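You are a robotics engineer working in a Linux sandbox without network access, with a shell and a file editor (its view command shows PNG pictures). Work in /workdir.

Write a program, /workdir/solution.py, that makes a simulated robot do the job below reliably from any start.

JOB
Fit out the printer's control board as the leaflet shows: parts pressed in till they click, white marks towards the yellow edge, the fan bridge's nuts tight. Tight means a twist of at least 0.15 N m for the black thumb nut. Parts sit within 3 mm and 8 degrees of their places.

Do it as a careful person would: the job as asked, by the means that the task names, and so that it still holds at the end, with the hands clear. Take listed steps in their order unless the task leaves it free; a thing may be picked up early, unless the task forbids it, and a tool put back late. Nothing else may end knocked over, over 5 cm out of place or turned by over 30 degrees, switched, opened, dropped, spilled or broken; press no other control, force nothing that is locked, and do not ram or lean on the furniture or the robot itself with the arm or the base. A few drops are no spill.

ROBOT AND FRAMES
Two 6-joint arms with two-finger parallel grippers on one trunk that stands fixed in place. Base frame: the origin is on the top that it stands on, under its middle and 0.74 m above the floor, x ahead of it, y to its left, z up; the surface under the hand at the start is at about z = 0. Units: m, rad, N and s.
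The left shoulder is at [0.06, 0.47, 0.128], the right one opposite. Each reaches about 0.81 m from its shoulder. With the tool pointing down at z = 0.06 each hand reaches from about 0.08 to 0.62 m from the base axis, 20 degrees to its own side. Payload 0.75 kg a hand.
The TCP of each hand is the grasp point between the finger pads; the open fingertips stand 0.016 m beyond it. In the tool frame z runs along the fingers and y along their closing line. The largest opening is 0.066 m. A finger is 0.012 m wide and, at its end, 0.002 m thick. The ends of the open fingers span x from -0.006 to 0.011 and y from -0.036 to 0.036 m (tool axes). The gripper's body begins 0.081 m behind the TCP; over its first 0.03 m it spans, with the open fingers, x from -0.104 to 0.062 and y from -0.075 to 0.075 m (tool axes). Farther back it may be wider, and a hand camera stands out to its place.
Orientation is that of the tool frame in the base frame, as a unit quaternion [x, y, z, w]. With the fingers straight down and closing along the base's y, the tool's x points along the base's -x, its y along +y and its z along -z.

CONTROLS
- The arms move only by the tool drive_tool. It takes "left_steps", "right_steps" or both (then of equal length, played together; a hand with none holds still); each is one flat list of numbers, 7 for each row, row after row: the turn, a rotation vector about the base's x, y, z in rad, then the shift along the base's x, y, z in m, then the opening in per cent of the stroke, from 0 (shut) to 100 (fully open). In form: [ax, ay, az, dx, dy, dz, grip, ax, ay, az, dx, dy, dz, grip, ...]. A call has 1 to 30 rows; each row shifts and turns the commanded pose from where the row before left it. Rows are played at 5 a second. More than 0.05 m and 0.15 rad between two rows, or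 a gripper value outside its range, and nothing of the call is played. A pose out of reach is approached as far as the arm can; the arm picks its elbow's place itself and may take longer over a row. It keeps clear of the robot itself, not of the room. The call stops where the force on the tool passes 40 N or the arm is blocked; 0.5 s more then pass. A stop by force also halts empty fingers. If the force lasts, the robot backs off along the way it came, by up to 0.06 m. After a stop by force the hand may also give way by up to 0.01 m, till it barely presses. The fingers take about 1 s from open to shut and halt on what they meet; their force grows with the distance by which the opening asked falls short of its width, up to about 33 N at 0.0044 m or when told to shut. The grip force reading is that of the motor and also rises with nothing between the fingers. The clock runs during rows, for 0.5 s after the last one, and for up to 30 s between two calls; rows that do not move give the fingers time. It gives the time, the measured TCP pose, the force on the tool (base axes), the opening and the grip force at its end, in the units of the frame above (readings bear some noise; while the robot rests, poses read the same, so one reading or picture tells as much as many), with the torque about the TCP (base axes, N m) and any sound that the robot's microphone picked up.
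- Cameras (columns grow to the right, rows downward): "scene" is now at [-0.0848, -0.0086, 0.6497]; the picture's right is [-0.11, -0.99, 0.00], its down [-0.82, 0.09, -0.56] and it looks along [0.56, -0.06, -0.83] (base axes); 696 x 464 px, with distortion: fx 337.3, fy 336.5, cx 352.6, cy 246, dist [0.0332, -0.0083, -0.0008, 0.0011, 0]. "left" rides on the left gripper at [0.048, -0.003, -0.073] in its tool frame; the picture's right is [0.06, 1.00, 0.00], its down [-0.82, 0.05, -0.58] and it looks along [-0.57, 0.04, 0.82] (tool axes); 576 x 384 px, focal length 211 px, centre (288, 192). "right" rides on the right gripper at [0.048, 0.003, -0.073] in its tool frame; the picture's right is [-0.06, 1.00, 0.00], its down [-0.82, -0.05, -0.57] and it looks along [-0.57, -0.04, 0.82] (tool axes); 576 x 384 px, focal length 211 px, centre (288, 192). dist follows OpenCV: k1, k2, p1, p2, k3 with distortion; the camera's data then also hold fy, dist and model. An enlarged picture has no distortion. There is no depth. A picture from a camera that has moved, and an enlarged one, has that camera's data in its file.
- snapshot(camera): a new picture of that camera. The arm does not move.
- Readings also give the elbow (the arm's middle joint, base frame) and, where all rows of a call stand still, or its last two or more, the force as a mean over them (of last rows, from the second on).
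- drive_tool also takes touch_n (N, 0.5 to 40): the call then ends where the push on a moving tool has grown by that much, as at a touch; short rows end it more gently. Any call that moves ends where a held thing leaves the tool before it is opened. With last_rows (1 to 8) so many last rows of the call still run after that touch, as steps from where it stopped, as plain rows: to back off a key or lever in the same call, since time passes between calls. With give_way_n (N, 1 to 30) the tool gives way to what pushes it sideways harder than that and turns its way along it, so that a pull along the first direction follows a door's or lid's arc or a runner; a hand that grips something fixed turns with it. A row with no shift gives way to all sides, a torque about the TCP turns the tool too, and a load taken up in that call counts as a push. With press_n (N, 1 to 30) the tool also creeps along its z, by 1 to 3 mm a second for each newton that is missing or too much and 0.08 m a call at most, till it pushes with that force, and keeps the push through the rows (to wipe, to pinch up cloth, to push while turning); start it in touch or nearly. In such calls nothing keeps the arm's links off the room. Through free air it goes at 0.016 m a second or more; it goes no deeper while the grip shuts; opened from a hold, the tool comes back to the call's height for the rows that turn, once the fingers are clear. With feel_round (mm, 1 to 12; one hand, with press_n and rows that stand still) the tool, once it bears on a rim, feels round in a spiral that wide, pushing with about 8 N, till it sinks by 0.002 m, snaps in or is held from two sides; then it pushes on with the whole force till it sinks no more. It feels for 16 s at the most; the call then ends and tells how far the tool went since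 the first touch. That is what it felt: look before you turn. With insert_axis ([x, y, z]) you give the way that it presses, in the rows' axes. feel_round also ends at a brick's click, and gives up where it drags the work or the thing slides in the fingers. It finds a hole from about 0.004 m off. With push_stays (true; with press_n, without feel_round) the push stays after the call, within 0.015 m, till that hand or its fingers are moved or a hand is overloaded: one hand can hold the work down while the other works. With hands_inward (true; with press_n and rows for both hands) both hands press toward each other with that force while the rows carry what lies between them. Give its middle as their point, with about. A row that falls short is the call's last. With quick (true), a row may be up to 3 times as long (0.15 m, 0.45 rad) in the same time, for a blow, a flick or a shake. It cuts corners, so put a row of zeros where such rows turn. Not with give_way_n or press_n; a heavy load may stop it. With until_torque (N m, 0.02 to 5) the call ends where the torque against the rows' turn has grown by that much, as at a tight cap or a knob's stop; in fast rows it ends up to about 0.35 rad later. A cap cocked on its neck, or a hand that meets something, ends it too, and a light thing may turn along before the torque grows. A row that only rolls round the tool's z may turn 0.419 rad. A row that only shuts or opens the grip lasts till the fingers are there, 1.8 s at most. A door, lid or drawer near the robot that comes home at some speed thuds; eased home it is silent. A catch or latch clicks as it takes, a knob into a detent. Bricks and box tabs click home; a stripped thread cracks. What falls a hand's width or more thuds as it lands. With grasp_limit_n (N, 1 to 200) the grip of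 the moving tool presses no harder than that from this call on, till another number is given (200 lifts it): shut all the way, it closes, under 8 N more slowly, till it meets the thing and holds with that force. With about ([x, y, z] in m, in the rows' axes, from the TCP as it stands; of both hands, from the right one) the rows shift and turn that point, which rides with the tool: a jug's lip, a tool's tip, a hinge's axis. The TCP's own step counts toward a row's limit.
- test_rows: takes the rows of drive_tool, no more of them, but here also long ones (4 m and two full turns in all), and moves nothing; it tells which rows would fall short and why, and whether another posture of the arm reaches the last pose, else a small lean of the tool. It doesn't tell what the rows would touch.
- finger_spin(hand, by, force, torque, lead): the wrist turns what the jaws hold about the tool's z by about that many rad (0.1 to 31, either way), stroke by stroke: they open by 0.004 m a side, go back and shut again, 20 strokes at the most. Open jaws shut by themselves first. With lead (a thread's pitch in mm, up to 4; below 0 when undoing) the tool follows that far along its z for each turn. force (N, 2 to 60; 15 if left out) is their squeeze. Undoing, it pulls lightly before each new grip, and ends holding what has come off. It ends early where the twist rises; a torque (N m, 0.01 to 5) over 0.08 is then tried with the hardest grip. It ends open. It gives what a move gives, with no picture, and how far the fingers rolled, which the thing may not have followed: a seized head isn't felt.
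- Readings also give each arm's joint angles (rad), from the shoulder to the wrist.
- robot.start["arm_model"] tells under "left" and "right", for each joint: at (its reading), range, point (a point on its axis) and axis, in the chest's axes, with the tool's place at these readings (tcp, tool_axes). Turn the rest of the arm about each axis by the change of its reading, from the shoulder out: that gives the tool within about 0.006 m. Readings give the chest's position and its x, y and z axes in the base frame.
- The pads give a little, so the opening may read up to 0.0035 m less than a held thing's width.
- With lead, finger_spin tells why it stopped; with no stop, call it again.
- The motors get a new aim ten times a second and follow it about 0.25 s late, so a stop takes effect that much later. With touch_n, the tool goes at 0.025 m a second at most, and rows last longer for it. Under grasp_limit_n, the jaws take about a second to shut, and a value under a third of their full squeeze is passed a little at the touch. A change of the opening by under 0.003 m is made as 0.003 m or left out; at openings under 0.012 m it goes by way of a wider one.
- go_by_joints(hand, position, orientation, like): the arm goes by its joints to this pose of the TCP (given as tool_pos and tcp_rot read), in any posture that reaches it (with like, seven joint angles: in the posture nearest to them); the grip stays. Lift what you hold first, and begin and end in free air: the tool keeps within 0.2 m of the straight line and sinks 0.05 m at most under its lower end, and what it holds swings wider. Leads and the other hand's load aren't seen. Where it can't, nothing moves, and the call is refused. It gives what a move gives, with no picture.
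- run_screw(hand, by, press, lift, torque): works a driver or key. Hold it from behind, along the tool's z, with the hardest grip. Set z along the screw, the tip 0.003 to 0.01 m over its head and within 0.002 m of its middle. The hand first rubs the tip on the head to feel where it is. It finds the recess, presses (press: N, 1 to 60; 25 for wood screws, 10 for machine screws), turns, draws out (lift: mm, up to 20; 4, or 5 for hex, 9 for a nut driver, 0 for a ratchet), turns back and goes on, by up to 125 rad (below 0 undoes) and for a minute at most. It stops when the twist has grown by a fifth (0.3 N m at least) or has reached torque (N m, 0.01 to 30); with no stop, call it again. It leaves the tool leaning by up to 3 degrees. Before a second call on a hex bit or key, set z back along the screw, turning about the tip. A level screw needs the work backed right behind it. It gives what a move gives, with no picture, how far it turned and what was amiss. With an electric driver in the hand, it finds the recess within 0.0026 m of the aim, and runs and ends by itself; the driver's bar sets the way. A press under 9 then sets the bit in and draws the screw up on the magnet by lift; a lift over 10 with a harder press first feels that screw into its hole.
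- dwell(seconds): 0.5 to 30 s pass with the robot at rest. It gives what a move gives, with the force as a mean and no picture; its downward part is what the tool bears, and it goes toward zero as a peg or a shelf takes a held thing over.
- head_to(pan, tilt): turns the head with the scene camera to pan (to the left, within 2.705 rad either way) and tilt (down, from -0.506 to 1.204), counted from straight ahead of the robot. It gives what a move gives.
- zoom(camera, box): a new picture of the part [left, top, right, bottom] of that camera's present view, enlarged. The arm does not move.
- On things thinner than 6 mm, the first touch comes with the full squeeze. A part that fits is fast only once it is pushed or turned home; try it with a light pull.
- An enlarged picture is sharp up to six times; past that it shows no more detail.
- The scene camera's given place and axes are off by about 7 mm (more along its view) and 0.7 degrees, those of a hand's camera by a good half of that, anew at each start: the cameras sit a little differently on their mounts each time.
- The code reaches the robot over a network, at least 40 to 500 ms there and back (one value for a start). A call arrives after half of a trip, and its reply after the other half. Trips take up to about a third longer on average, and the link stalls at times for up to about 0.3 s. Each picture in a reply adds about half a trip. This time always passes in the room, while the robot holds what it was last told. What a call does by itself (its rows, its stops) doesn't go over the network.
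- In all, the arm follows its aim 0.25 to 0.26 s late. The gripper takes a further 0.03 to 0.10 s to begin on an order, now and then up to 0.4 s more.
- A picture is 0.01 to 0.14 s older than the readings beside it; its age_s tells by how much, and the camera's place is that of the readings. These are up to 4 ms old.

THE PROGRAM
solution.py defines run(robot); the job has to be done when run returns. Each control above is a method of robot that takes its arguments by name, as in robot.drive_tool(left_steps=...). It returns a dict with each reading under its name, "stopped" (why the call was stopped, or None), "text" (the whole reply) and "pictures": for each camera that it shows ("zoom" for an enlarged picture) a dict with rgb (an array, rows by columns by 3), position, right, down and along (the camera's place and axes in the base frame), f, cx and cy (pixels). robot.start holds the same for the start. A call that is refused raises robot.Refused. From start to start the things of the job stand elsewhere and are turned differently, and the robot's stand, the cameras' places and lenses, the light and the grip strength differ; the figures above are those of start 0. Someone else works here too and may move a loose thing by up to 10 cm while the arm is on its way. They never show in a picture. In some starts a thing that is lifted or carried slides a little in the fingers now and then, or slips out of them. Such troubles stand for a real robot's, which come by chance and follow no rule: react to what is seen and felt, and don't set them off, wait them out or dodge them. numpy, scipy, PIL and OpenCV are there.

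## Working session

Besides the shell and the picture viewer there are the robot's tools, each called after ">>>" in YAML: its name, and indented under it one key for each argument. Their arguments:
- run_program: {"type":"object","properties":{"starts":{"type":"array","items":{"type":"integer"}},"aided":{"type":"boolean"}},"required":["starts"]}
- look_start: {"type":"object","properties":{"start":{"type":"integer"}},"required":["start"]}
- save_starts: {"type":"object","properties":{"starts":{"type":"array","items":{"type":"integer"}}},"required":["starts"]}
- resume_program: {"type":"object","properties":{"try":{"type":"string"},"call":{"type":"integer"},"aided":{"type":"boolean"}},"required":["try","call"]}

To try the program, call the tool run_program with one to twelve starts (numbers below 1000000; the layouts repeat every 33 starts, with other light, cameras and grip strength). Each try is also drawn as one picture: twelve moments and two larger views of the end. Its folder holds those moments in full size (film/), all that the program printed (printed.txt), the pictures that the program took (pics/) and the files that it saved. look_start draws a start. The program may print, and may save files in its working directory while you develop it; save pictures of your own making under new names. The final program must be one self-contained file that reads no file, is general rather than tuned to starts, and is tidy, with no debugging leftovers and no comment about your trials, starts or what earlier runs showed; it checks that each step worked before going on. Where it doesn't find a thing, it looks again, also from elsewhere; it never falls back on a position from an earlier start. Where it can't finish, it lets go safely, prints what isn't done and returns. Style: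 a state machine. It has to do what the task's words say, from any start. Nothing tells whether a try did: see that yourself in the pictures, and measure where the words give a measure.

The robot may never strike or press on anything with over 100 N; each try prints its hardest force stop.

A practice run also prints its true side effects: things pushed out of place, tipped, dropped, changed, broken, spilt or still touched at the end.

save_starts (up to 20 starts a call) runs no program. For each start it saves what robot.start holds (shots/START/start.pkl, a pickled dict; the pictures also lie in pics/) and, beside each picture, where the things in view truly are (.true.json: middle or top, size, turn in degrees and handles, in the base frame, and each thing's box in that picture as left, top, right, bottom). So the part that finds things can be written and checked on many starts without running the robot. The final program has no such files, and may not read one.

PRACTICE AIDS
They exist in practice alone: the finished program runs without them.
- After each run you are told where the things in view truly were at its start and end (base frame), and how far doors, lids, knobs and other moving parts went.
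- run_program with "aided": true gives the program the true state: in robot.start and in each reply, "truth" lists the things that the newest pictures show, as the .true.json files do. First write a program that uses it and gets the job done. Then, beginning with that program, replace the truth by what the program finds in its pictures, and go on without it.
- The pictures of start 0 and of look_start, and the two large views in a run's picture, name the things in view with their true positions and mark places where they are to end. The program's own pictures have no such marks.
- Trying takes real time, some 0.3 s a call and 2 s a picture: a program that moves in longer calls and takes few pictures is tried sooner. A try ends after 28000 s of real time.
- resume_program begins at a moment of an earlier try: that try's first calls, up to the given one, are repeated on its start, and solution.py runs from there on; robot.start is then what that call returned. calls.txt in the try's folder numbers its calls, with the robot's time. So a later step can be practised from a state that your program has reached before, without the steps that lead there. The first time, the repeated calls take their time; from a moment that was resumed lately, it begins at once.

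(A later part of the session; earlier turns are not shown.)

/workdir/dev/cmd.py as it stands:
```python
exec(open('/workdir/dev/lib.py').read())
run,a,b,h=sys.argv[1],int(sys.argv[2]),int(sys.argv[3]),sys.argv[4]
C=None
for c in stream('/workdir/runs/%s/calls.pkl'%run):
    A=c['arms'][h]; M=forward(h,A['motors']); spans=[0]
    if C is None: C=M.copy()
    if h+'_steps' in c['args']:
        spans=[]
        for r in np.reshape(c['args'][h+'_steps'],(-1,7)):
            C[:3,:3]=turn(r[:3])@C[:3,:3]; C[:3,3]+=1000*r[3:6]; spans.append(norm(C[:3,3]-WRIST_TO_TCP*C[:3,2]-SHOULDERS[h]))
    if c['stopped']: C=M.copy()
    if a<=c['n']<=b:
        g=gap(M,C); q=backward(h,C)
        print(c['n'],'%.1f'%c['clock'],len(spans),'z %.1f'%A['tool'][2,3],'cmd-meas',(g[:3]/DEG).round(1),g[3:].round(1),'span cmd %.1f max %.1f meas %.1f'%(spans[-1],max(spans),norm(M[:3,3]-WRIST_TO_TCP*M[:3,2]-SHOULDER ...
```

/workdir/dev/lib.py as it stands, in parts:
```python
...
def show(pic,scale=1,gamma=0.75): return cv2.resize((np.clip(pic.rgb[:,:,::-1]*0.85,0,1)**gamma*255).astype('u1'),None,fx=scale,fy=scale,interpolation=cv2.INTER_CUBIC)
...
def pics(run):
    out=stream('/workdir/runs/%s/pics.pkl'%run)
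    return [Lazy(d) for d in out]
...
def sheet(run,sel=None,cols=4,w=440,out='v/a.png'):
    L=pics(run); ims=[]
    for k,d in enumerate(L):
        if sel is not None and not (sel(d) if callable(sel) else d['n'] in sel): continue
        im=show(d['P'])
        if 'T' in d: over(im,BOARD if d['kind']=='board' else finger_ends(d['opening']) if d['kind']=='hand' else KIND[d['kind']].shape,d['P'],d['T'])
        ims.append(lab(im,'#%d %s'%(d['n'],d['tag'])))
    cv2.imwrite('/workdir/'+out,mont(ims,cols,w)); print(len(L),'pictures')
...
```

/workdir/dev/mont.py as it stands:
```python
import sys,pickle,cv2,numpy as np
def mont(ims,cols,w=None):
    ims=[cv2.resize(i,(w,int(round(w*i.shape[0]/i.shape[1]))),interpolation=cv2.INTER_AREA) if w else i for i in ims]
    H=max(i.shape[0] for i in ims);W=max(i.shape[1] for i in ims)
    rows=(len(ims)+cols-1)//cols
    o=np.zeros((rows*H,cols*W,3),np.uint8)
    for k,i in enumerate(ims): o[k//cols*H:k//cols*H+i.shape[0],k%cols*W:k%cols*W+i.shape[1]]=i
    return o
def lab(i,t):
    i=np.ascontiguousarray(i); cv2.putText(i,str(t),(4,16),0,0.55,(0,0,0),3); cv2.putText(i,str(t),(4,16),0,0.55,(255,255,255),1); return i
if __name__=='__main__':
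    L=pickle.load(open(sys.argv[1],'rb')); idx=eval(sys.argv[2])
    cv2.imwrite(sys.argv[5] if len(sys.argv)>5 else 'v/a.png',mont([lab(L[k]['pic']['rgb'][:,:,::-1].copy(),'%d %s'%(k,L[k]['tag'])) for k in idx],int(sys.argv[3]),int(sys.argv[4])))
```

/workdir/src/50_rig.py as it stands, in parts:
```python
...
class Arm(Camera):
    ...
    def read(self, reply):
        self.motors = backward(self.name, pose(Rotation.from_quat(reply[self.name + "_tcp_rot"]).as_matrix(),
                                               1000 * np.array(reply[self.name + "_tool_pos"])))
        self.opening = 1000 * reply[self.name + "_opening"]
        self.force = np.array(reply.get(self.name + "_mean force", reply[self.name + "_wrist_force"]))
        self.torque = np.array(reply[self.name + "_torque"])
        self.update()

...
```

```bash
cd /workdir && cat dev/lib.py && cat dev/ends.sh dev/nuts.sh dev/lg.sh
```

```text
import sys,pickle,time,glob,json; sys.path.insert(0,'/workdir/dev')
for _f in sorted(glob.glob('/workdir/src/*.py')): exec(compile(open(_f).read(),_f,'exec'))
from mont import mont,lab
np.set_printoptions(precision=2,suppress=True,linewidth=160)
def show(pic,scale=1,gamma=0.75): return cv2.resize((np.clip(pic.rgb[:,:,::-1]*0.85,0,1)**gamma*255).astype('u1'),None,fx=scale,fy=scale,interpolation=cv2.INTER_CUBIC)
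def over(im,shape,pic,T,scale=1,colour=(255,255,0),size=10):
    s=shape.sight(inverse(T)[:3,3],np.array([[0,0,1.]]),1,None,3000); Pc=carry(T,s.edge)
    for u in (pic.project(Pc[Pc[:,2]>5])+.5)*scale-.5:
        if np.abs(u).max()<5000: cv2.circle(im,tuple(int(x) for x in np.round(u*16)),size,colour,-1,cv2.LINE_AA,4)
    return im
def draw(shape,pic,T,scale=1): return over(show(pic,scale),shape,pic,T,scale)
def tool_of(r,h): return pose(Rotation.from_quat(r[h+'_tcp_rot']).as_matrix(),1000*np.array(r[h+'_tool_pos']))
def stream(path):
    out=[]
    with open(path,'rb') as f:
        while True:
            try: out.append(pickle.load(f))
            except EOFError: return out
class Lazy(dict):
    def __missing__(self,k):
        if k!='P': raise KeyError(k)
        return Picture((self['rgb'] if 'rgb' in self else cv2.imdecode(self['jpg'],1)).astype('f')/np.asarray(self['white'],'f'),self['focal'],self['centre'],self['camera'])
def pics(run):
    out=stream('/workdir/runs/%s/pics.pkl'%run)
    return [Lazy(d) for d in out]
KIND={k.name:k for v in list(globals().values()) for k in (v.values() if isinstance(v,dict) else v if isinstance(v,list) else [v]) if isinstance(k,Kind)}
def sheet(run,sel=None,cols=4,w=440,out='v/a.png'):
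    L=pics(run); ims=[]
    for k,d in enumerate(L):
        if sel is not None and not (sel(d) if callable(sel) else d['n'] in sel): continue
        im=show(d['P'])
        if 'T' in d: over(im,BOARD if d['kind']=='board' else finger_ends(d['opening']) if d['kind']=='hand' else KIND[d['kind']].shape,d['P'],d['T'])
        ims.append(lab(im,'#%d %s'%(d['n'],d['tag'])))
    cv2.imwrite('/workdir/'+out,mont(ims,cols,w)); print(len(L),'pictures')
def state(path):
    known={}
    for k,v in list(globals().items()):
        if k.startswith('_'): continue
        for n,o in (v.items() if isinstance(v,dict) else enumerate(v) if isinstance(v,list) else [(None,v)]):
            if isinstance(o,(Kind,Shape)): known[(k,n)]=o
            if isinstance(o,Kind):
                for j,g in enumerate(o.grips): known[(k,n,j)]=g
        if isinstance(v,type): known[('class',k)]=v
    known['robot']=None
    class Up(pickle.Unpickler):
        def persistent_load(self,k): return known[k]
    b,sag,clock,truth=Up(open('/workdir/runs/'+path,'rb')).load(); SAG[:]=sag
    return b
def rect(d,origin,u,v,half=13,s=14,gamma=0.6,T=None):
    P=d['P']; g=np.arange(-half*s,half*s)/s; pts=np.array(origin)+g[None,:,None]*np.array(u)+g[:,None,None]*np.array(v)
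    px=P.project(carry(d['T'] if T is None else T,pts)).astype('f'); im=cv2.remap(show(P,gamma=gamma),px,None,cv2.INTER_CUBIC)
    for k in range(-half,half+1):
        c=(0,0,255) if k%5==0 else (255,255,0); L=10 if k%5==0 else 5; x=(k+half)*s
        cv2.line(im,(x,half*s-L),(x,half*s+L),c); cv2.line(im,(half*s-L,x),(half*s+L,x),c)
    return lab(im,'#%d'%d['n'])
_SHAPES={}
def hid(d):
    out=[]
    for s,p in d['hidden']:
        key=(len(s),round(float(sum(np.abs(c[0]).sum() for c in s)),2))
        if key not in _SHAPES: _SHAPES[key]=Shape(s,3)
        out.append((_SHAPES[key],p))
    return out
#!/bin/bash
for r in /workdir/runs/$1_*; do echo -n "$(basename $r) $(grep END $r/log.txt | cut -c1-45) "; grep -B3 "STATE check_nut" $r/log.txt | grep roll | sed -E 's/.* T ([-0-9.]+).*/\1/' | tr '\n' ' '; grep -A3 "STATE check_nut" $r/log.txt | grep placed | sed -E 's/ +/ /g; s/ \]/]/g; s/.* ([-0-9.]+)\] board.*/ nut \1;/' | tr '\n' ' '; echo; done
#!/bin/bash
for r in /workdir/runs/$1_start*; do echo "$(basename $r): "; awk '/STATE start_nut/{w=""; z=""} /STATE tighten/{s=""} /wobble/{w=w" "$NF; n=0; on=1} /settled/{if(on){gsub(/\]/,""); z=z" "$(NF) ""($0~/False/?"F":""); on=0}} /roll 0.05/{match($0,/T [-0-9.]+/); s=s" "substr($0,RSTART+2,RLENGTH-2); e=$NF} /STATE check_nut/{printf "   elbow %s twist%s | wobble%s | dz%s\n", e,s,w,z}' $r/log.txt; done
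#!/bin/bash
# lg.sh RUN from to [pattern]
awk -v a=$2 -v b=$3 '{s=$0; sub(/^\[ */,"",s); t=s+0; if(t>=a&&t<=b) print}' /workdir/runs/$1/log.txt | grep -v -E "saved|survey|None stops so far" | grep -E "${4:-.}" | sed -E 's/ +/ /g; s/\[ /[/g; s/ \]/]/g; s/Spot\(colour=//; s/at=array//' | cut -c1-${W:-170}
```

```bash
cd /workdir && grep -n -E "FAULT|pop|Not done|Not sure" runs/044_start88/log.txt | cut -c1-250; cat runs/044_start88/printed.txt | head -30
```

```text
609:[1174 #793]    reply drive_tool None heard: pop
insert: a pose is out of reach
put_down: the gold driver had to be set down
insert: a pose is out of reach
insert: the relay does not go in
hand_over: the other hand does not see the red fuse
hand_over: the blue fuse is not as it was
put_down: the thumb nut had to be set down
```

```bash
cd /tmp && cat > /tmp/e.py <<'E'
exec(open('/workdir/dev/lib.py').read())
import sys
ims=[]
for r in sorted(glob.glob('/workdir/runs/%s_*'%sys.argv[1])):
    L=pics(r.split('/')[-1])
    e=[d for d in L if d['tag']=='end']
    if e: ims.append(lab(show(e[-1]['P']),r.split('/')[-1]))
cv2.imwrite('/workdir/v/a.png',mont(ims,3,640))
E
python3 /tmp/e.py 044; cp /tmp/e.py /workdir/dev/endsheet.py
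```

```text
(no output)
```

View /workdir/v/a.png

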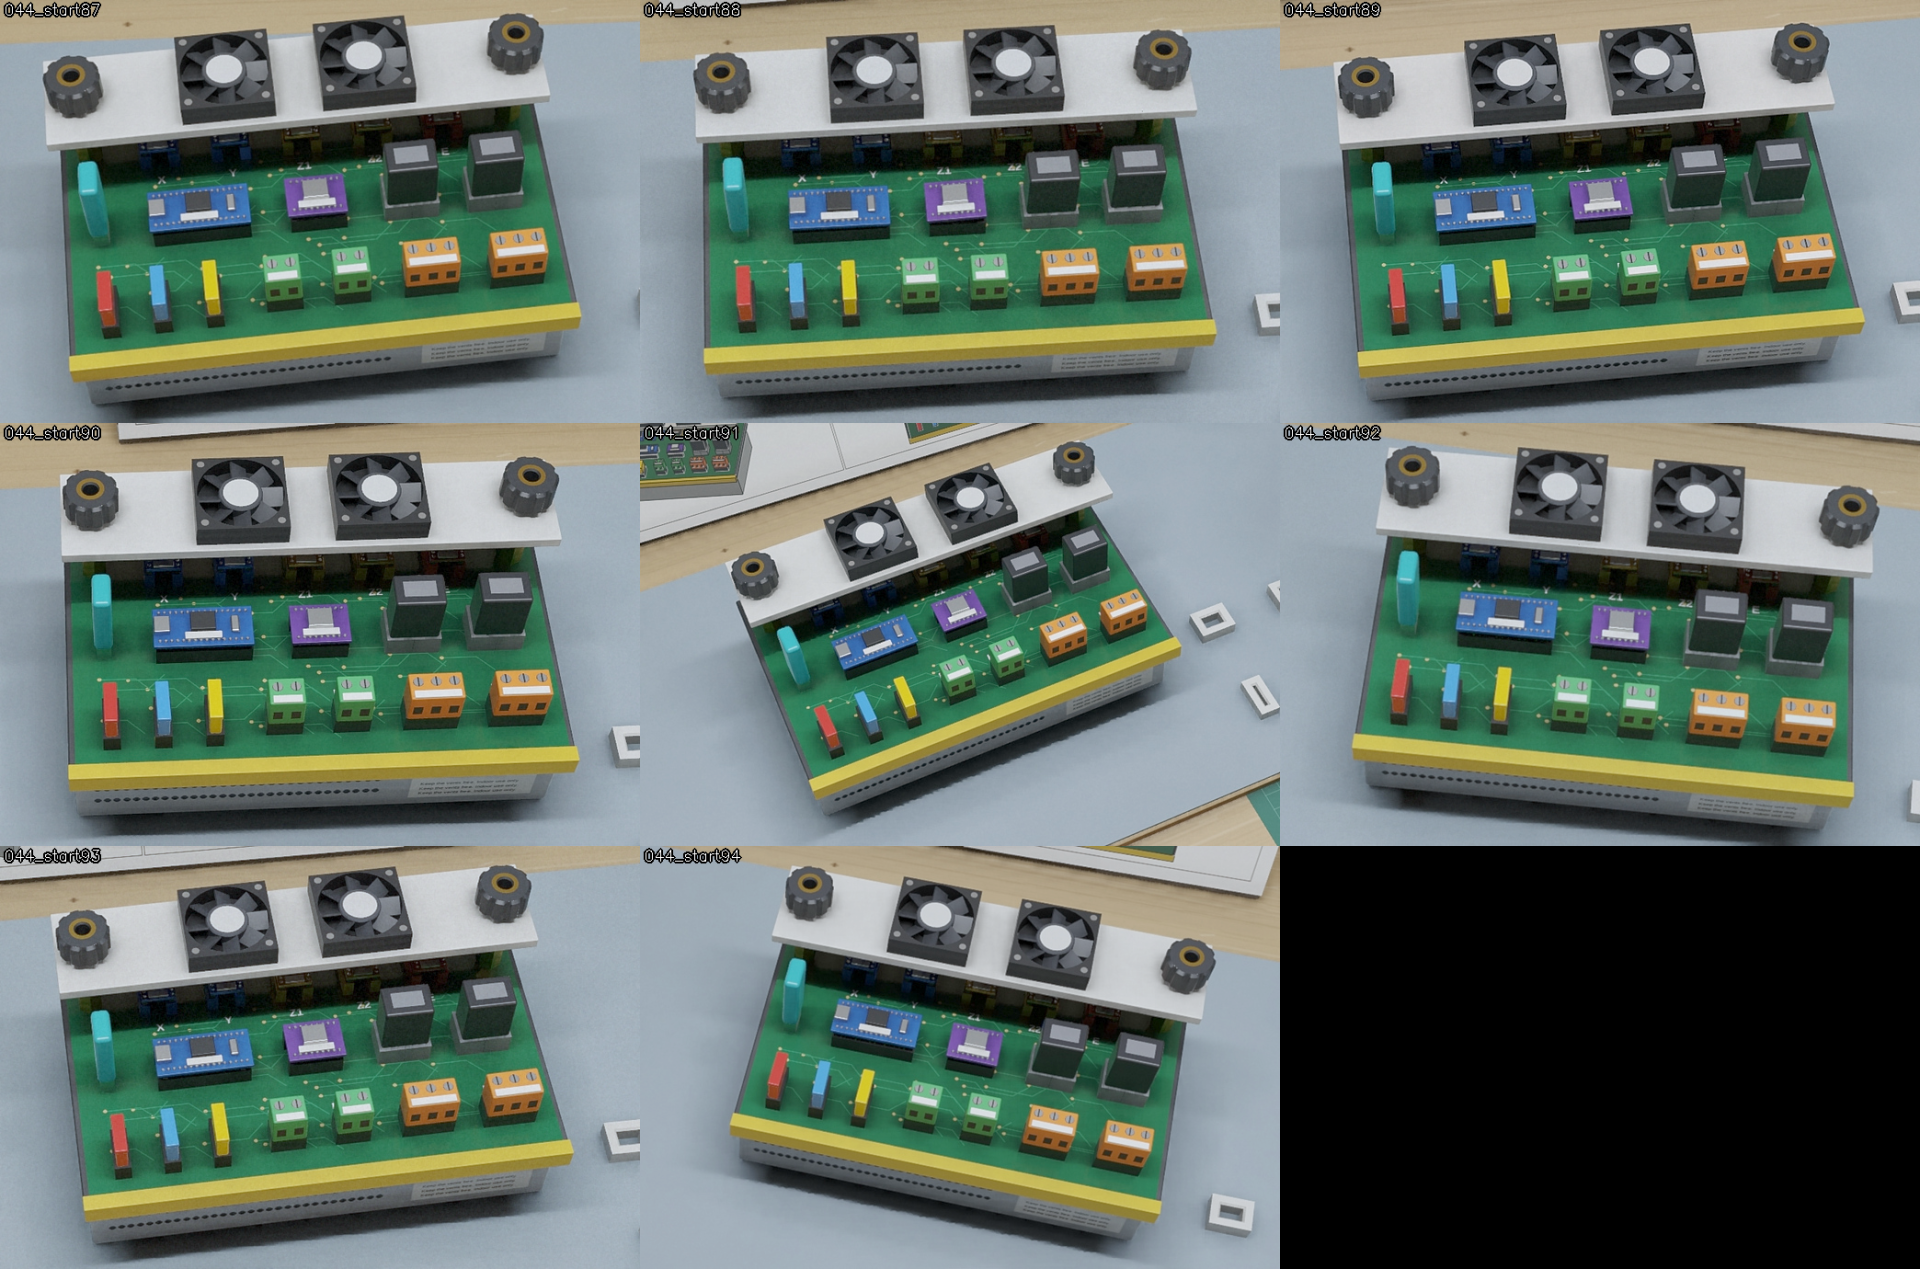

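```bash
cd /workdir && sed -n 575,660p runs/044_start88/log.txt | sed -E 's/ +/ /g' | cut -c1-200
```

```text
[1100 #732] settled True [0.04 0.15 0.12 0.41 0.44 0.1 ]
[1101 #733] grip right 0.0 -> 14.9
[1102 #734] grip left 31.1 -> 30.7
[1104 #735] STATE inspect relay cpu 50
[1104 #736] watch right relay OK e 0.38 c 0.97 seen 117 sure 0 turned 3.7 side 1.2 depth 0.0 (raw -0.3 1.6deg) sd 0.9
[1104 #736] next grasp (0.2) None | held z [ 0.05 -0.03 -1. ] y [-1. 0. -0.05] tip [-1.34 0.24 12.08] w 16.1 c 0.00
[1104 #736] saved insert8
[1104 #736] STATE insert relay cpu 50
[1116 #740] watch right relay OK e 0.47 c 0.99 seen 113 sure 0 turned 3.3 side 1.3 depth 0.1 (raw +0.0 0.2deg) sd 1.0
[1116 #740] sight e 0.79 seen 361 board off [-0.04 -0.17 -0.03] [0.21 0.58 0.15] => turn [ 3.28 -0.41 -0.3 ] end [-0.67 -0.74 8.32]
[1122 #745] settled True [ 0.25 -0.09 -0.12 0.56 -0.56 -0.69]
[1127 #750] push 4 F [ 0.7 -1.17 19.82] turn [ 0.33 -0.15 0.06] end [0.87 0.76 0.94] open 14.9
[1127 #750] landed
[1127 #751] watch right relay OK e 0.45 c 0.95 seen 141 sure 0 turned 15.4 side 2.4 depth -1.7 (raw +0.2 0.2deg) sd 1.0
[1127 #751] sight e 0.80 seen 339 board off [ 0.07 -0.2 -0.06] [0.09 0.69 0.26] => turn [-15.04 -1.73 -0.39] end [ 0.27 -6.13 2.41]
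[1133 #755] lifted True [-2.92 -6.26 8.71]
[1133 #756] watch right relay OK e 0.35 c 0.95 seen 136 sure 0 turned 11.3 side 1.9 depth 1.3 (raw +0.0 0.1deg) sd 0.8
[1133 #756] sight e 0.82 seen 352 board off [ 0.08 -0.13 -0.02] [0. 0.82 0.18] => turn [-4.44 -0.51 -0. ] end [-2.88 -1.03 7.59]
[1141 #763] settled True [-0.06 0.05 -0.3 -0.58 0.63 0.21]
[1149 #770] push 4 F [-4.39 -0.72 15.91] turn [-0.22 0.06 0.11] end [ 0.39 -0.07 -4.46] open 14.9
[1149 #770] landed
[1149 #771] watch right relay OK e 0.47 c 0.99 seen 141 sure 0 turned 10.3 side 1.3 depth -1.3 (raw +0.1 0.2deg) sd 0.7
[1149 #771] sight e 0.82 seen 343 board off [-0.04 -0.1 -0.12] [-0.02 0.88 0.14] => turn [-10.41 -0.13 -0.03] end [ 0.46 -4.65 -3.43]
[1155 #776] risen False by -0.1 of 1.2 e 0.86
[1157 #778] risen False by -0.2 of 8.6 e 0.81
[1157 #778] lifted True [ 9.1 -14.96 8.59]
[1157 #779] watch right relay OK e 0.46 c 0.97 seen 141 sure 0 turned 6.9 side 1.7 depth 1.2 (raw -0.1 0.1deg) sd 0.6
[1157 #779] sight e 0.84 seen 355 board off [-0.22 -0.01 -0.03] [ 0.23 -1.21 -0.31] => turn [-4.46 -0.03 -1.14] end [ 8.79 -6.9 8.27]
[1160 #781] settled True [-0.14 -0.15 0.03 -0.21 0.04 -1.21]
[1168 #788] push 4 F [-1.11 -1.52 14.84] turn [-0.18 0.13 -0.04] end [-0.14 0.25 -3.82] open 14.9
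[1168 #788] landed
[1168 #789] watch right relay OK e 0.48 c 0.99 seen 138 sure 0 turned 10.7 side 2.0 depth -0.8 (raw -0.1 0.2deg) sd 0.5
[1168 #789] sight e 0.82 seen 360 board off [-0.25 -0.05 0.09] [ 0.03 -1.18 0.32] => turn [-10.81 -0.05 -0.23] end [ 0.18 -4.89 -4.3 ]
[1170 #790] reply drive_tool None heard: snap
[1174 #793] reply drive_tool None heard: pop
[1174 #794] risen False by -0.2 of 3.4 e 0.75
[1176 #796] risen False by -0.3 of 9.9 e 0.79
[1176 #796] lifted True [-0.46 -5.58 9.85]
[1176 #797] watch right relay OK e 0.43 c 0.96 seen 143 sure 0 turned 1.4 side 0.0 depth 0.1 (raw -0.0 1.3deg) sd 0.6
[1176 #797] sight e 0.79 seen 425 board off [-0.17 -0.08 -0.4 ] [-0.73 0.26 -0.16] => turn [-10.05 0.68 0.62] end [ 1.11 -5.53 10.24]
[1179 #799] settled True [ 0.13 -0.06 0.08 -0.32 0.17 -0.94]
[1182 #802] push 4 F [ 0.9 2.05 13.7 ] turn [ 0.4 -0.27 -0.04] end [0.23 1.35 3.11] open 14.9
[1182 #802] landed
[1182 #803] watch right relay OK e 0.36 c 0.97 seen 140 sure 0 turned 0.2 side 0.1 depth 0.0 (raw -0.0 0.1deg) sd 0.6
[1182 #803] sight e 0.78 seen 577 board off [-0.18 -0.08 -0.45] [-0.84 0.23 0.35] => turn [ 0.6 -0.31 0.05] end [0.35 1.37 2.55]
[1184 #804] push 9 F [-1.17 1.19 14.72] turn [-0.3 -0.49 0.77] end [0.12 0.26 2.59] open 14.9
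[1188 #807] lifted True [-0.48 -0.53 8.68]
[1188 #808] watch right relay OK e 0.42 c 0.98 seen 114 sure 0 turned 7.6 side 1.6 depth 0.9 (raw +0.0 0.5deg) sd 0.6
[1188 #808] sight e 0.76 seen 579 board off [-0.15 -0.11 -0.33] [-0.69 -2.43 0.04] => turn [ 6.87 -0.28 1.42] end [-0.47 6.17 9.24]
[1196 #815] settled False [-0.08 0.3 0.4 3.11 -1.09 -0.31]
[1200 #818] push 4 F [0.18 0.47 9.93] turn [-0.05 0.01 0.24] end [ 0.26 -0.96 0.52] open 14.9
[1200 #818] landed
[1200 #819] watch right relay OK e 0.52 c 0.96 seen 152 sure 0 turned 7.1 side 1.3 depth -0.8 (raw -0.1 0.1deg) sd 0.5
[1200 #819] sight e 0.77 seen 392 board off [-0.23 -0.15 -0.34] [-0.83 -2.2 0.4 ] => turn [-7.11 -0.06 -0.13] end [ 0.36 -4.66 0.4 ]
[1204 #822] lifted True [-0.47 -4.05 6.92]
[1204 #823] watch right relay OK e 0.49 c 0.96 seen 150 sure 0 turned 4.2 side 0.7 depth 0.4 (raw +0.1 0.1deg) sd 0.5
[1204 #823] sight e 0.77 seen 432 board off [-0.17 -0.11 -0.44] [-0.94 1.25 0.25] => turn [-3.21 0.31 0.17] end [-0.29 -5.46 6.92]
[1213 #830] settled False [ 0.08 -0.05 0.05 0.02 0.98 -0.1 ]
[1217 #834] push 4 F [-0.1 1.4 13.88] turn [ 0.13 -0.16 0.1 ] end [0.4 0.42 1.78] open 14.9
[1217 #834] landed
[1217 #835] watch right relay OK e 0.45 c 0.97 seen 150 sure 0 turned 0.3 side 0.2 depth -0.0 (raw -0.0 0.1deg) sd 0.5
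[1217 #835] sight e 0.78 seen 496 board off [-0.16 -0.03 -0.38] [-0.98 1.14 0.22] => turn [-0.14 -0.27 0.04] end [0.46 0.3 1.77]
[1219 #836] push 9 F [-0.3 1.1 15.91] turn [-0.07 -0.38 0.6 ] end [0.45 0.36 1.78] open 14.9
[1220 #837] push 14 F [ 0.07 2.09 21.71] turn [-0.31 -0.48 0.75] end [0.41 0.09 1.76] open 14.9
[1224 #840] lifted True [-0.96 -0.24 4.58]
[1224 #841] watch right relay OK e 0.56 c 0.98 seen 142 sure 0 turned 5.1 side 1.5 depth 0.5 (raw +0.1 0.3deg) sd 0.5
[1224 #841] sight e 0.75 seen 505 board off [-0.13 -0.05 -0.37] [-0.73 -3.26 0.25] => turn [ 4.22 -0.12 0.94] end [-1.09 7.09 4.91]
[1228 #844] settled True [ 0.06 0.17 -0.65 0.5 -0.33 -0.05]
[1232 #848] push 4 F [1.62 3.91 4.67] turn [ 0.15 -0.23 0.47] end [-1.16 0.74 -0.84] open 14.9
[1232 #848] landed
[1232 #849] watch right relay OK e 0.58 c 0.97 seen 141 sure 0 turned 0.2 side 0.2 depth 0.0 (raw +0.1 0.2deg) sd 0.5
[1232 #849] sight e 0.77 seen 394 board off [-0.13 -0.06 -0.41] [-0.61 -3.3 0.4 ] => turn [ 0.34 -0.33 0.56] end [-1.21 0.99 -0.94]
[1237 #852] lifted True [-1.91 -3.67 8.38]
[1237 #852] TROUBLE the relay does not go in
[1237 #852] STATE recover relay cpu 55
[1240 #855] STATE inspect relay cpu 55
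[1240 #856] watch right relay OK e 0.62 c 0.98 seen 140 sure 0 turned 0.5 side 0.1 depth 0.3 (raw +1.2 0.1deg) sd 1.9
[1240 #856] next grasp (0.3) None | held z [ 0.01 0.03 -1. ] y [-1. -0.01 -0.01] tip [-0.16 -2.06 17.63] w 16.1 c 0.00
[1240 #856] saved insert8
[1240 #856] STATE insert relay cpu 55
[1251 #860] watch right relay OK e 0.57 c 0.99 seen 141 sure 0 turned 0.4 side 0.1 depth 0.1 (raw +0.0 0.6deg) sd 1.8
[1251 #860] sight e 0.78 seen 465 board off [-0.2 -0.04 -0.27] [-0.89 -1.27 0.34] => turn [ 1.01 -1.28 0.19] end [-1.45 3.29 0.62]
[1257 #865] settled True [ 0.02 -0.16 -0.18 -0.15 -0.27 0.31]
[1264 #872] push 4 F [ 0.93 3.05 11.61] turn [-0.25 0.05 -0.25] end [ 0.39 -0.86 -2.88] open 14.9
[1264 #872] landed
[1264 #873] watch right relay OK e 0.58 c 0.99 seen 135 sure 0 turned 0.9 side 0.3 depth 0.6 (raw -0.5 1.0deg) sd 1.6
```

```bash
cd /tmp && cat > /tmp/e2.py <<'E'
exec(open('/workdir/dev/lib.py').read())
sheet('044_start88', lambda d: d['n'] in (736,740,751,756,771,779,789,797,803,808,819,835) and d.get('kind')=='relay', 4, 480)
E
python3 /tmp/e2.py; cd /workdir; python3 dev/cmd.py 044_start88 786 797 right 2>&1 | cut -c1-260 | head -40
```

```text
370 pictures
786 1165.6 2 z 110.7 cmd-meas [-0.7 -0.2 -0. ] [ 0.2  0.4 -7.9] span cmd 493.8 max 493.8 meas 494.8 dq [  4.  14.   5. -10. -11.   8.] e 1.43 1.41 
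787 1166.6 2 z 110.3 cmd-meas [-0.2 -0.3  0. ] [ 1.7  2.2 -6.3] span cmd 495.9 max 495.9 meas 495.5 dq [  3.  15.  -2.  -7. -12.   4.] e 1.42 1.41 
788 1167.9 3 z 106.9 cmd-meas [-1.2  0.5 -0.3] [ -1.3  -2.3 -11. ] span cmd 493.1 max 493.1 meas 495.3 dq [ 1. 16. 13. -5. -6.  7.] e 1.42 1.41 
790 1169.6 2 z 106.8 cmd-meas [-0.1 -0.3 -0.2] [ 0.9  0.3 -2.1] span cmd 494.8 max 494.8 meas 495.0 dq [ 1.  4.  1. -6. -6.  7.] e 1.43 1.41 
791 1170.8 3 z 106.8 cmd-meas [ 0.6 -0.9 -0.2] [ 1.5  1.3 10.1] span cmd 497.2 max 497.2 meas 495.0 dq [  2. -13. -13.  -8.   9.   8.] e 1.43 1.41 
792 1172.3 4 z 108.1 cmd-meas [ 1.  -1.5 -0.3] [ 3.   1.9 14.8] span cmd 499.4 max 499.4 meas 496.3 dq [  2. -20. -18. -11.   9.   9.] e 1.42 1.40 
793 1173.8 4 z 114.6 cmd-meas [ 1.2 -1.7 -0.1] [ 2.   1.4 15.3] span cmd 502.1 max 502.1 meas 500.3 dq [  3. -26. -11. -12.   3.   7.] e 1.39 1.38 
795 1175.6 4 z 121.0 cmd-meas [ 1.3 -1.7 -0.1] [ 1.6  1.4 16.9] span cmd 505.3 max 505.3 meas 503.3 dq [  3. -28. -12. -10.   5.   7.] e 1.38 1.36 
```

```bash
cd /workdir && cat src/50_rig.py
```

```text
# ---------------------------------------------------------------------------------------------
# The robot
# ---------------------------------------------------------------------------------------------

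class Trouble(Exception):
    """A step did not work out. The graver the trouble, the more failures it counts for."""
    weight = 1


class Bump(Trouble):
    """An arm has run into something."""
    weight = 3


class Missing(Trouble):
    """A long search has found nothing."""
    weight = 7


FAULTS = (Trouble, ValueError, IndexError, cv2.error)  # the latter, where a picture or a search comes up empty

SAG = np.zeros(6)  # rad that each joint gives per N m of load
GAINS = np.array([43.0, 265, 227, 10, 37, 10])  # N m that each motor pulls with per rad that it is off its aim


class Camera:
    """Takes pictures. `mount` is its pose on whatever carries it."""

    def __init__(self, rig, name):
        shot = rig.robot.start["pictures"][name]
        self.rig, self.name = rig, name
        self.white = np.percentile(shot["rgb"].reshape(-1, 3), 98, axis=0)
        self.lens = Picture.of(shot, self.white)
        self.barrel = np.array(shot.get("dist", (0, 0))[:2], float)
        self.mount = self.given_mount = self.lens.camera

    @property
    def pose(self):
        return self.mount

    def snapshot(self):
        return self.develop(self.rig.ask("snapshot", camera=self.name)["pictures"][self.name])

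    def close_up(self, points):
        """An enlarged picture that holds these points of the base frame."""
        seen = carry(inverse(self.pose), np.reshape(points, (-1, 3)))
        flat = seen[:, :2] / np.maximum(seen[:, 2:], 15)
        square = np.minimum((flat ** 2).sum(1, keepdims=True), 2)
        pixels = self.lens.focal * flat * (1 + self.barrel[0] * square + self.barrel[1] * square ** 2) + self.lens.centre
        size, low, high = self.lens.size, pixels.min(0), pixels.max(0)
        half = np.ceil(size[0] * np.clip(((high - low) / size).max(), 1 / 6, 1) / 6) * np.array([3, 2])
        corner = np.round(np.clip((low + high) / 2, half, size - half) - half)
        box = [int(value) for value in (*corner, *(corner + 2 * half))]
        return self.develop(self.rig.ask("zoom", camera=self.name, box=box)["pictures"]["zoom"])

    def develop(self, shot):
        picture = Picture.of(shot, self.white)
        picture.camera = self.pose
        return picture


class Arm(Camera):
    """An arm with its camera. `motors` are its joints as read, `joints` as they truly stand."""

    def __init__(self, rig, name):
        super().__init__(rig, name)
        self.offsets = np.zeros(6)
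        self.read(rig.robot.start)
        self.mount = self.given_mount = inverse(self.tool) @ self.mount
        self.aim = self.motors.copy()   # the joints that the motors pull towards
        self.command = DOWN             # the orientation that the rows have asked for so far
        self.grip = self.opening        # the opening asked for
        self.load = None                # the part that it holds, if any
        side = np.sign(SHOULDERS[name][1])
        self.home = backward(name, pose(DOWN, (300, side * 520, 250)))

    def read(self, reply):
        self.motors = backward(self.name, pose(Rotation.from_quat(reply[self.name + "_tcp_rot"]).as_matrix(),
                                               1000 * np.array(reply[self.name + "_tool_pos"])))
        self.opening = 1000 * reply[self.name + "_opening"]
        self.force = np.array(reply.get(self.name + "_mean force", reply[self.name + "_wrist_force"]))
        self.torque = np.array(reply[self.name + "_torque"])
        self.update()

    def update(self):
        self.joints = self.motors + self.slack(self.motors)
        self.tool = forward(self.name, self.joints)

    def slack(self, joints):
        return self.offsets + SAG * gravity_loads(self.name, joints)

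    @property
    def pose(self):
        return self.tool @ self.mount

    def fingers(self):
        """The fingers, with their poses in the base frame."""
        return [(shape, self.tool @ place) for shape, place in finger_places(self.opening)]

    def dead_band(self):
        """How far each joint stays behind its aim, for friction."""
        wrist = self.tool[:3, 3] - WRIST_TO_TCP * self.tool[:3, 2] - SHOULDERS[self.name]
        return np.array([2.3, 2 + 0.022 * norm(wrist[:2]), 5.5, 3, 3, 2.3]) / 1000

    def eased(self, goal, spare=0.0):
        """A tool pose, leaned about the fingertips as far as it takes to keep the elbow bent, with some mm of reach to spare."""
        tips, wrist = carry(goal, TIP), carry(goal, -WRIST_TO_TCP * Z)
        span = wrist - SHOULDERS[self.name]
        axis = np.cross(unit(span), wrist - tips)
        return nudge(np.r_[unit(axis) * max(0.0, norm(span) + spare - LONGEST_SPAN) / max(norm(axis), 100), 0, 0, 0], tips) @ goal

    def steps(self, start, end, least=1):
        """Rows that take the aim from some joint angles to others."""
        step = gap(forward(self.name, start), forward(self.name, end))
        count = max(least, int(max(norm(step[:3]) / 0.145, norm(step[3:]) / 48)) + 1)
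        return [step / count] * count

    def line(self, goal, stride):
        """Postures along a straight way of the fingertips to a tool pose, at most `stride` mm apart."""
        step, tips = gap(self.tool, goal, TIP), carry(self.tool, TIP)
        count = int(max(norm(step[3:]) / stride, norm(step[:3]) / 0.1)) + 1
        return backward(self.name, np.array([nudge(step * k / count, tips) @ self.tool for k in range(1, count + 1)]))


class Rig:
    """The robot's calls, with the joints' friction allowed for."""

    def __init__(self, robot):
        self.robot = robot
        self.latched = False    # whether the part in work has clicked home, and has not popped out since
        self.mishap = False     # whether some other part has popped out
        self.arms = [Arm(self, "left"), Arm(self, "right")]
        self.scene = Camera(self, "scene")

    def other(self, arm):
        return self.arms[1 - self.arms.index(arm)]

    def ask(self, control, **arguments):
        """Calls a control, and listens for clicks."""
        try:
            reply = getattr(self.robot, control)(**arguments)
        except self.robot.Refused as refusal:
            raise Trouble(f"{control} was refused: {refusal}") from None
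        for sound in re.findall("snap|pop", " ".join(re.findall("heard.*", reply["text"]))):
            self.mishap |= sound == "pop" and not self.latched
            self.latched = sound == "snap"
        return reply

    def call(self, control, **arguments):
        """Calls a control that moves the arms."""
        reply = self.ask(control, **arguments)
        for arm in self.arms:
            arm.read(reply)
        return reply

    def rows(self, arm, steps, **options):
        """Plays steps (turn, shift in mm) of one arm's aim, with its grip as set."""
        grip = float(np.clip(100 * arm.grip / FULL_OPENING, 0, 100))
        flat = [float(value) for step in steps for value in (*step[:3], *(np.array(step[3:]) / 1000), grip)]
        reply = self.call("drive_tool", **{arm.name + "_steps": flat}, **options)
        arm.command = functools.reduce(lambda R, step: turn(step[:3]) @ R, steps, arm.command)
        measured = forward(arm.name, arm.motors)[:3, :3]
        if reply["stopped"] or "out of reach" in reply["text"] or angle_between(arm.command, measured) > 0.2:
            arm.command = measured
        return reply

    def follow(self, arm, postures, rest=0, **options):
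        """Leads an arm through these postures, one to a row. Returns the last reply."""
        band, start = arm.dead_band(), arm.motors
        last, aim, steps = start, arm.aim, []
        lead, pushed = np.clip(aim - start, -band, band), np.zeros(6, bool)
        for wanted in postures - arm.slack(postures):
            moving = np.abs(wanted - last) > 0.0006
            lead, pushed = np.where(moving, np.sign(wanted - last) * band, lead), pushed | moving
            last = np.where(moving, wanted, last)
            steps += arm.steps(aim, last + lead)
            aim = last + lead
        steps += [np.zeros(6)] * rest
        for first in range(0, len(steps), 30):
            reply = self.rows(arm, steps[first:first + 30], **options)
            if reply["stopped"]:
                arm.aim = arm.motors.copy()
                return reply
        arm.aim = np.where(pushed, arm.motors + lead, np.clip(aim, arm.motors - band, arm.motors + band))
        return reply

    def lead(self, arm, postures, rest=1):
        """The same, where nothing should stop the arm."""
        stopped = self.follow(arm, postures, rest)["stopped"]
        if stopped:
            raise (Trouble if "left the tool" in stopped else Bump)(stopped)

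    def move(self, arm, goal, stride=12.0, rest=1):
        """Moves the tool straight to a pose."""
        postures = arm.line(goal, stride)
        if leeway(postures).min() < -0.1 or norm(gap(forward(arm.name, postures[-1]), goal)[3:]) > 1:
            raise Trouble("a pose is out of reach")
        self.lead(arm, postures, rest)

    def settle(self, arm, goal, across=0.6, along=1.0, tries=6, points=(TIP,)):
        """Corrects the tool till some points of it are within so many mm of their goals, across and along the fingers."""
        for attempt in range(tries + 1):
            errors = np.array([gap(arm.tool, goal, point) for point in points]) @ twice(goal)
            ease = 1 + 0.15 * max(0, attempt - 2)
            if (np.hypot(*errors[:, 3:5].T).max() < across * ease and np.abs(errors[:, 5]).max() < along * ease
                    and norm(errors[0, :3]) < 1.2 * DEG):
                return True
            if attempt == tries or attempt and arm.force[2] > 12:
                return False
            self.move(arm, goal)

    def withdraw(self, arm, way, stride=12.0):
        """Shifts the fingertips, as far as the arm reaches."""
        postures = np.clip(arm.line(arm.eased(shift(way) @ arm.tool), stride), JOINT_LOW - 0.08, JOINT_HIGH + 0.08)
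        self.lead(arm, postures)

    def push(self, arm, point, forces, sways=None):
        """Presses at a point with one force after the other, a row each, while the aim sways by small moves."""
        effects, band = joint_effects(arm.name, arm.joints, point), arm.dead_band()
        aim, steps = arm.aim, []
        for force, sway in zip(forces, np.zeros((len(forces), 6)) if sways is None else sways):
            strain = effects[3:].T @ force / 1000 / GAINS
            wanted = arm.motors + strain + np.clip(2 * strain, -band, band) + np.linalg.solve(effects, sway)
            steps += arm.steps(aim, wanted)
            aim = wanted
        reply = self.rows(arm, steps)
        arm.aim = arm.motors.copy() if reply["stopped"] else aim
        return reply

    def roll(self, arm, angle, pace=0.4, **options):
        """Turns the wrist alone, by `pace` rad a row at most. Says whether it got to the end."""
        count, axis = int(abs(angle) / pace) + 1, arm.command[:, 2]
        for rows in np.array_split(np.arange(count), (count + 29) // 30):
            if self.rows(arm, [np.r_[axis * angle / count, 0, 0, 0]] * len(rows), **options)["stopped"]:
                arm.aim = arm.motors.copy()
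                return False
        arm.aim = arm.aim + angle * np.eye(6)[5]
        return True

    def wind(self, arm, angle):
        """Rolls the free hand to a wrist angle. If the tool wobbles in that, the axis for further rolls is put right."""
        before, by = arm.tool[:3, 2], angle - arm.motors[5]
        self.roll(arm, by)
        axis, wobble = arm.command[:, 2], arm.tool[:3, 2] - before
        if abs(arm.motors[5] - angle) < 0.1:
            arm.command = align(axis, unit(axis + (wobble - turn(by * axis) @ wobble) / (2.3 - 2 * np.cos(by)))) @ arm.command

    def relax(self, arm):
        """Takes all push off the tool."""
        steps, arm.aim = arm.steps(arm.aim, arm.motors, 2), arm.motors.copy()
        self.rows(arm, steps)

    def set_grip(self, arm, opening, **options):
        arm.grip = float(np.clip(opening, 0, FULL_OPENING))
        return self.rows(arm, [np.zeros(6)], **options)
```

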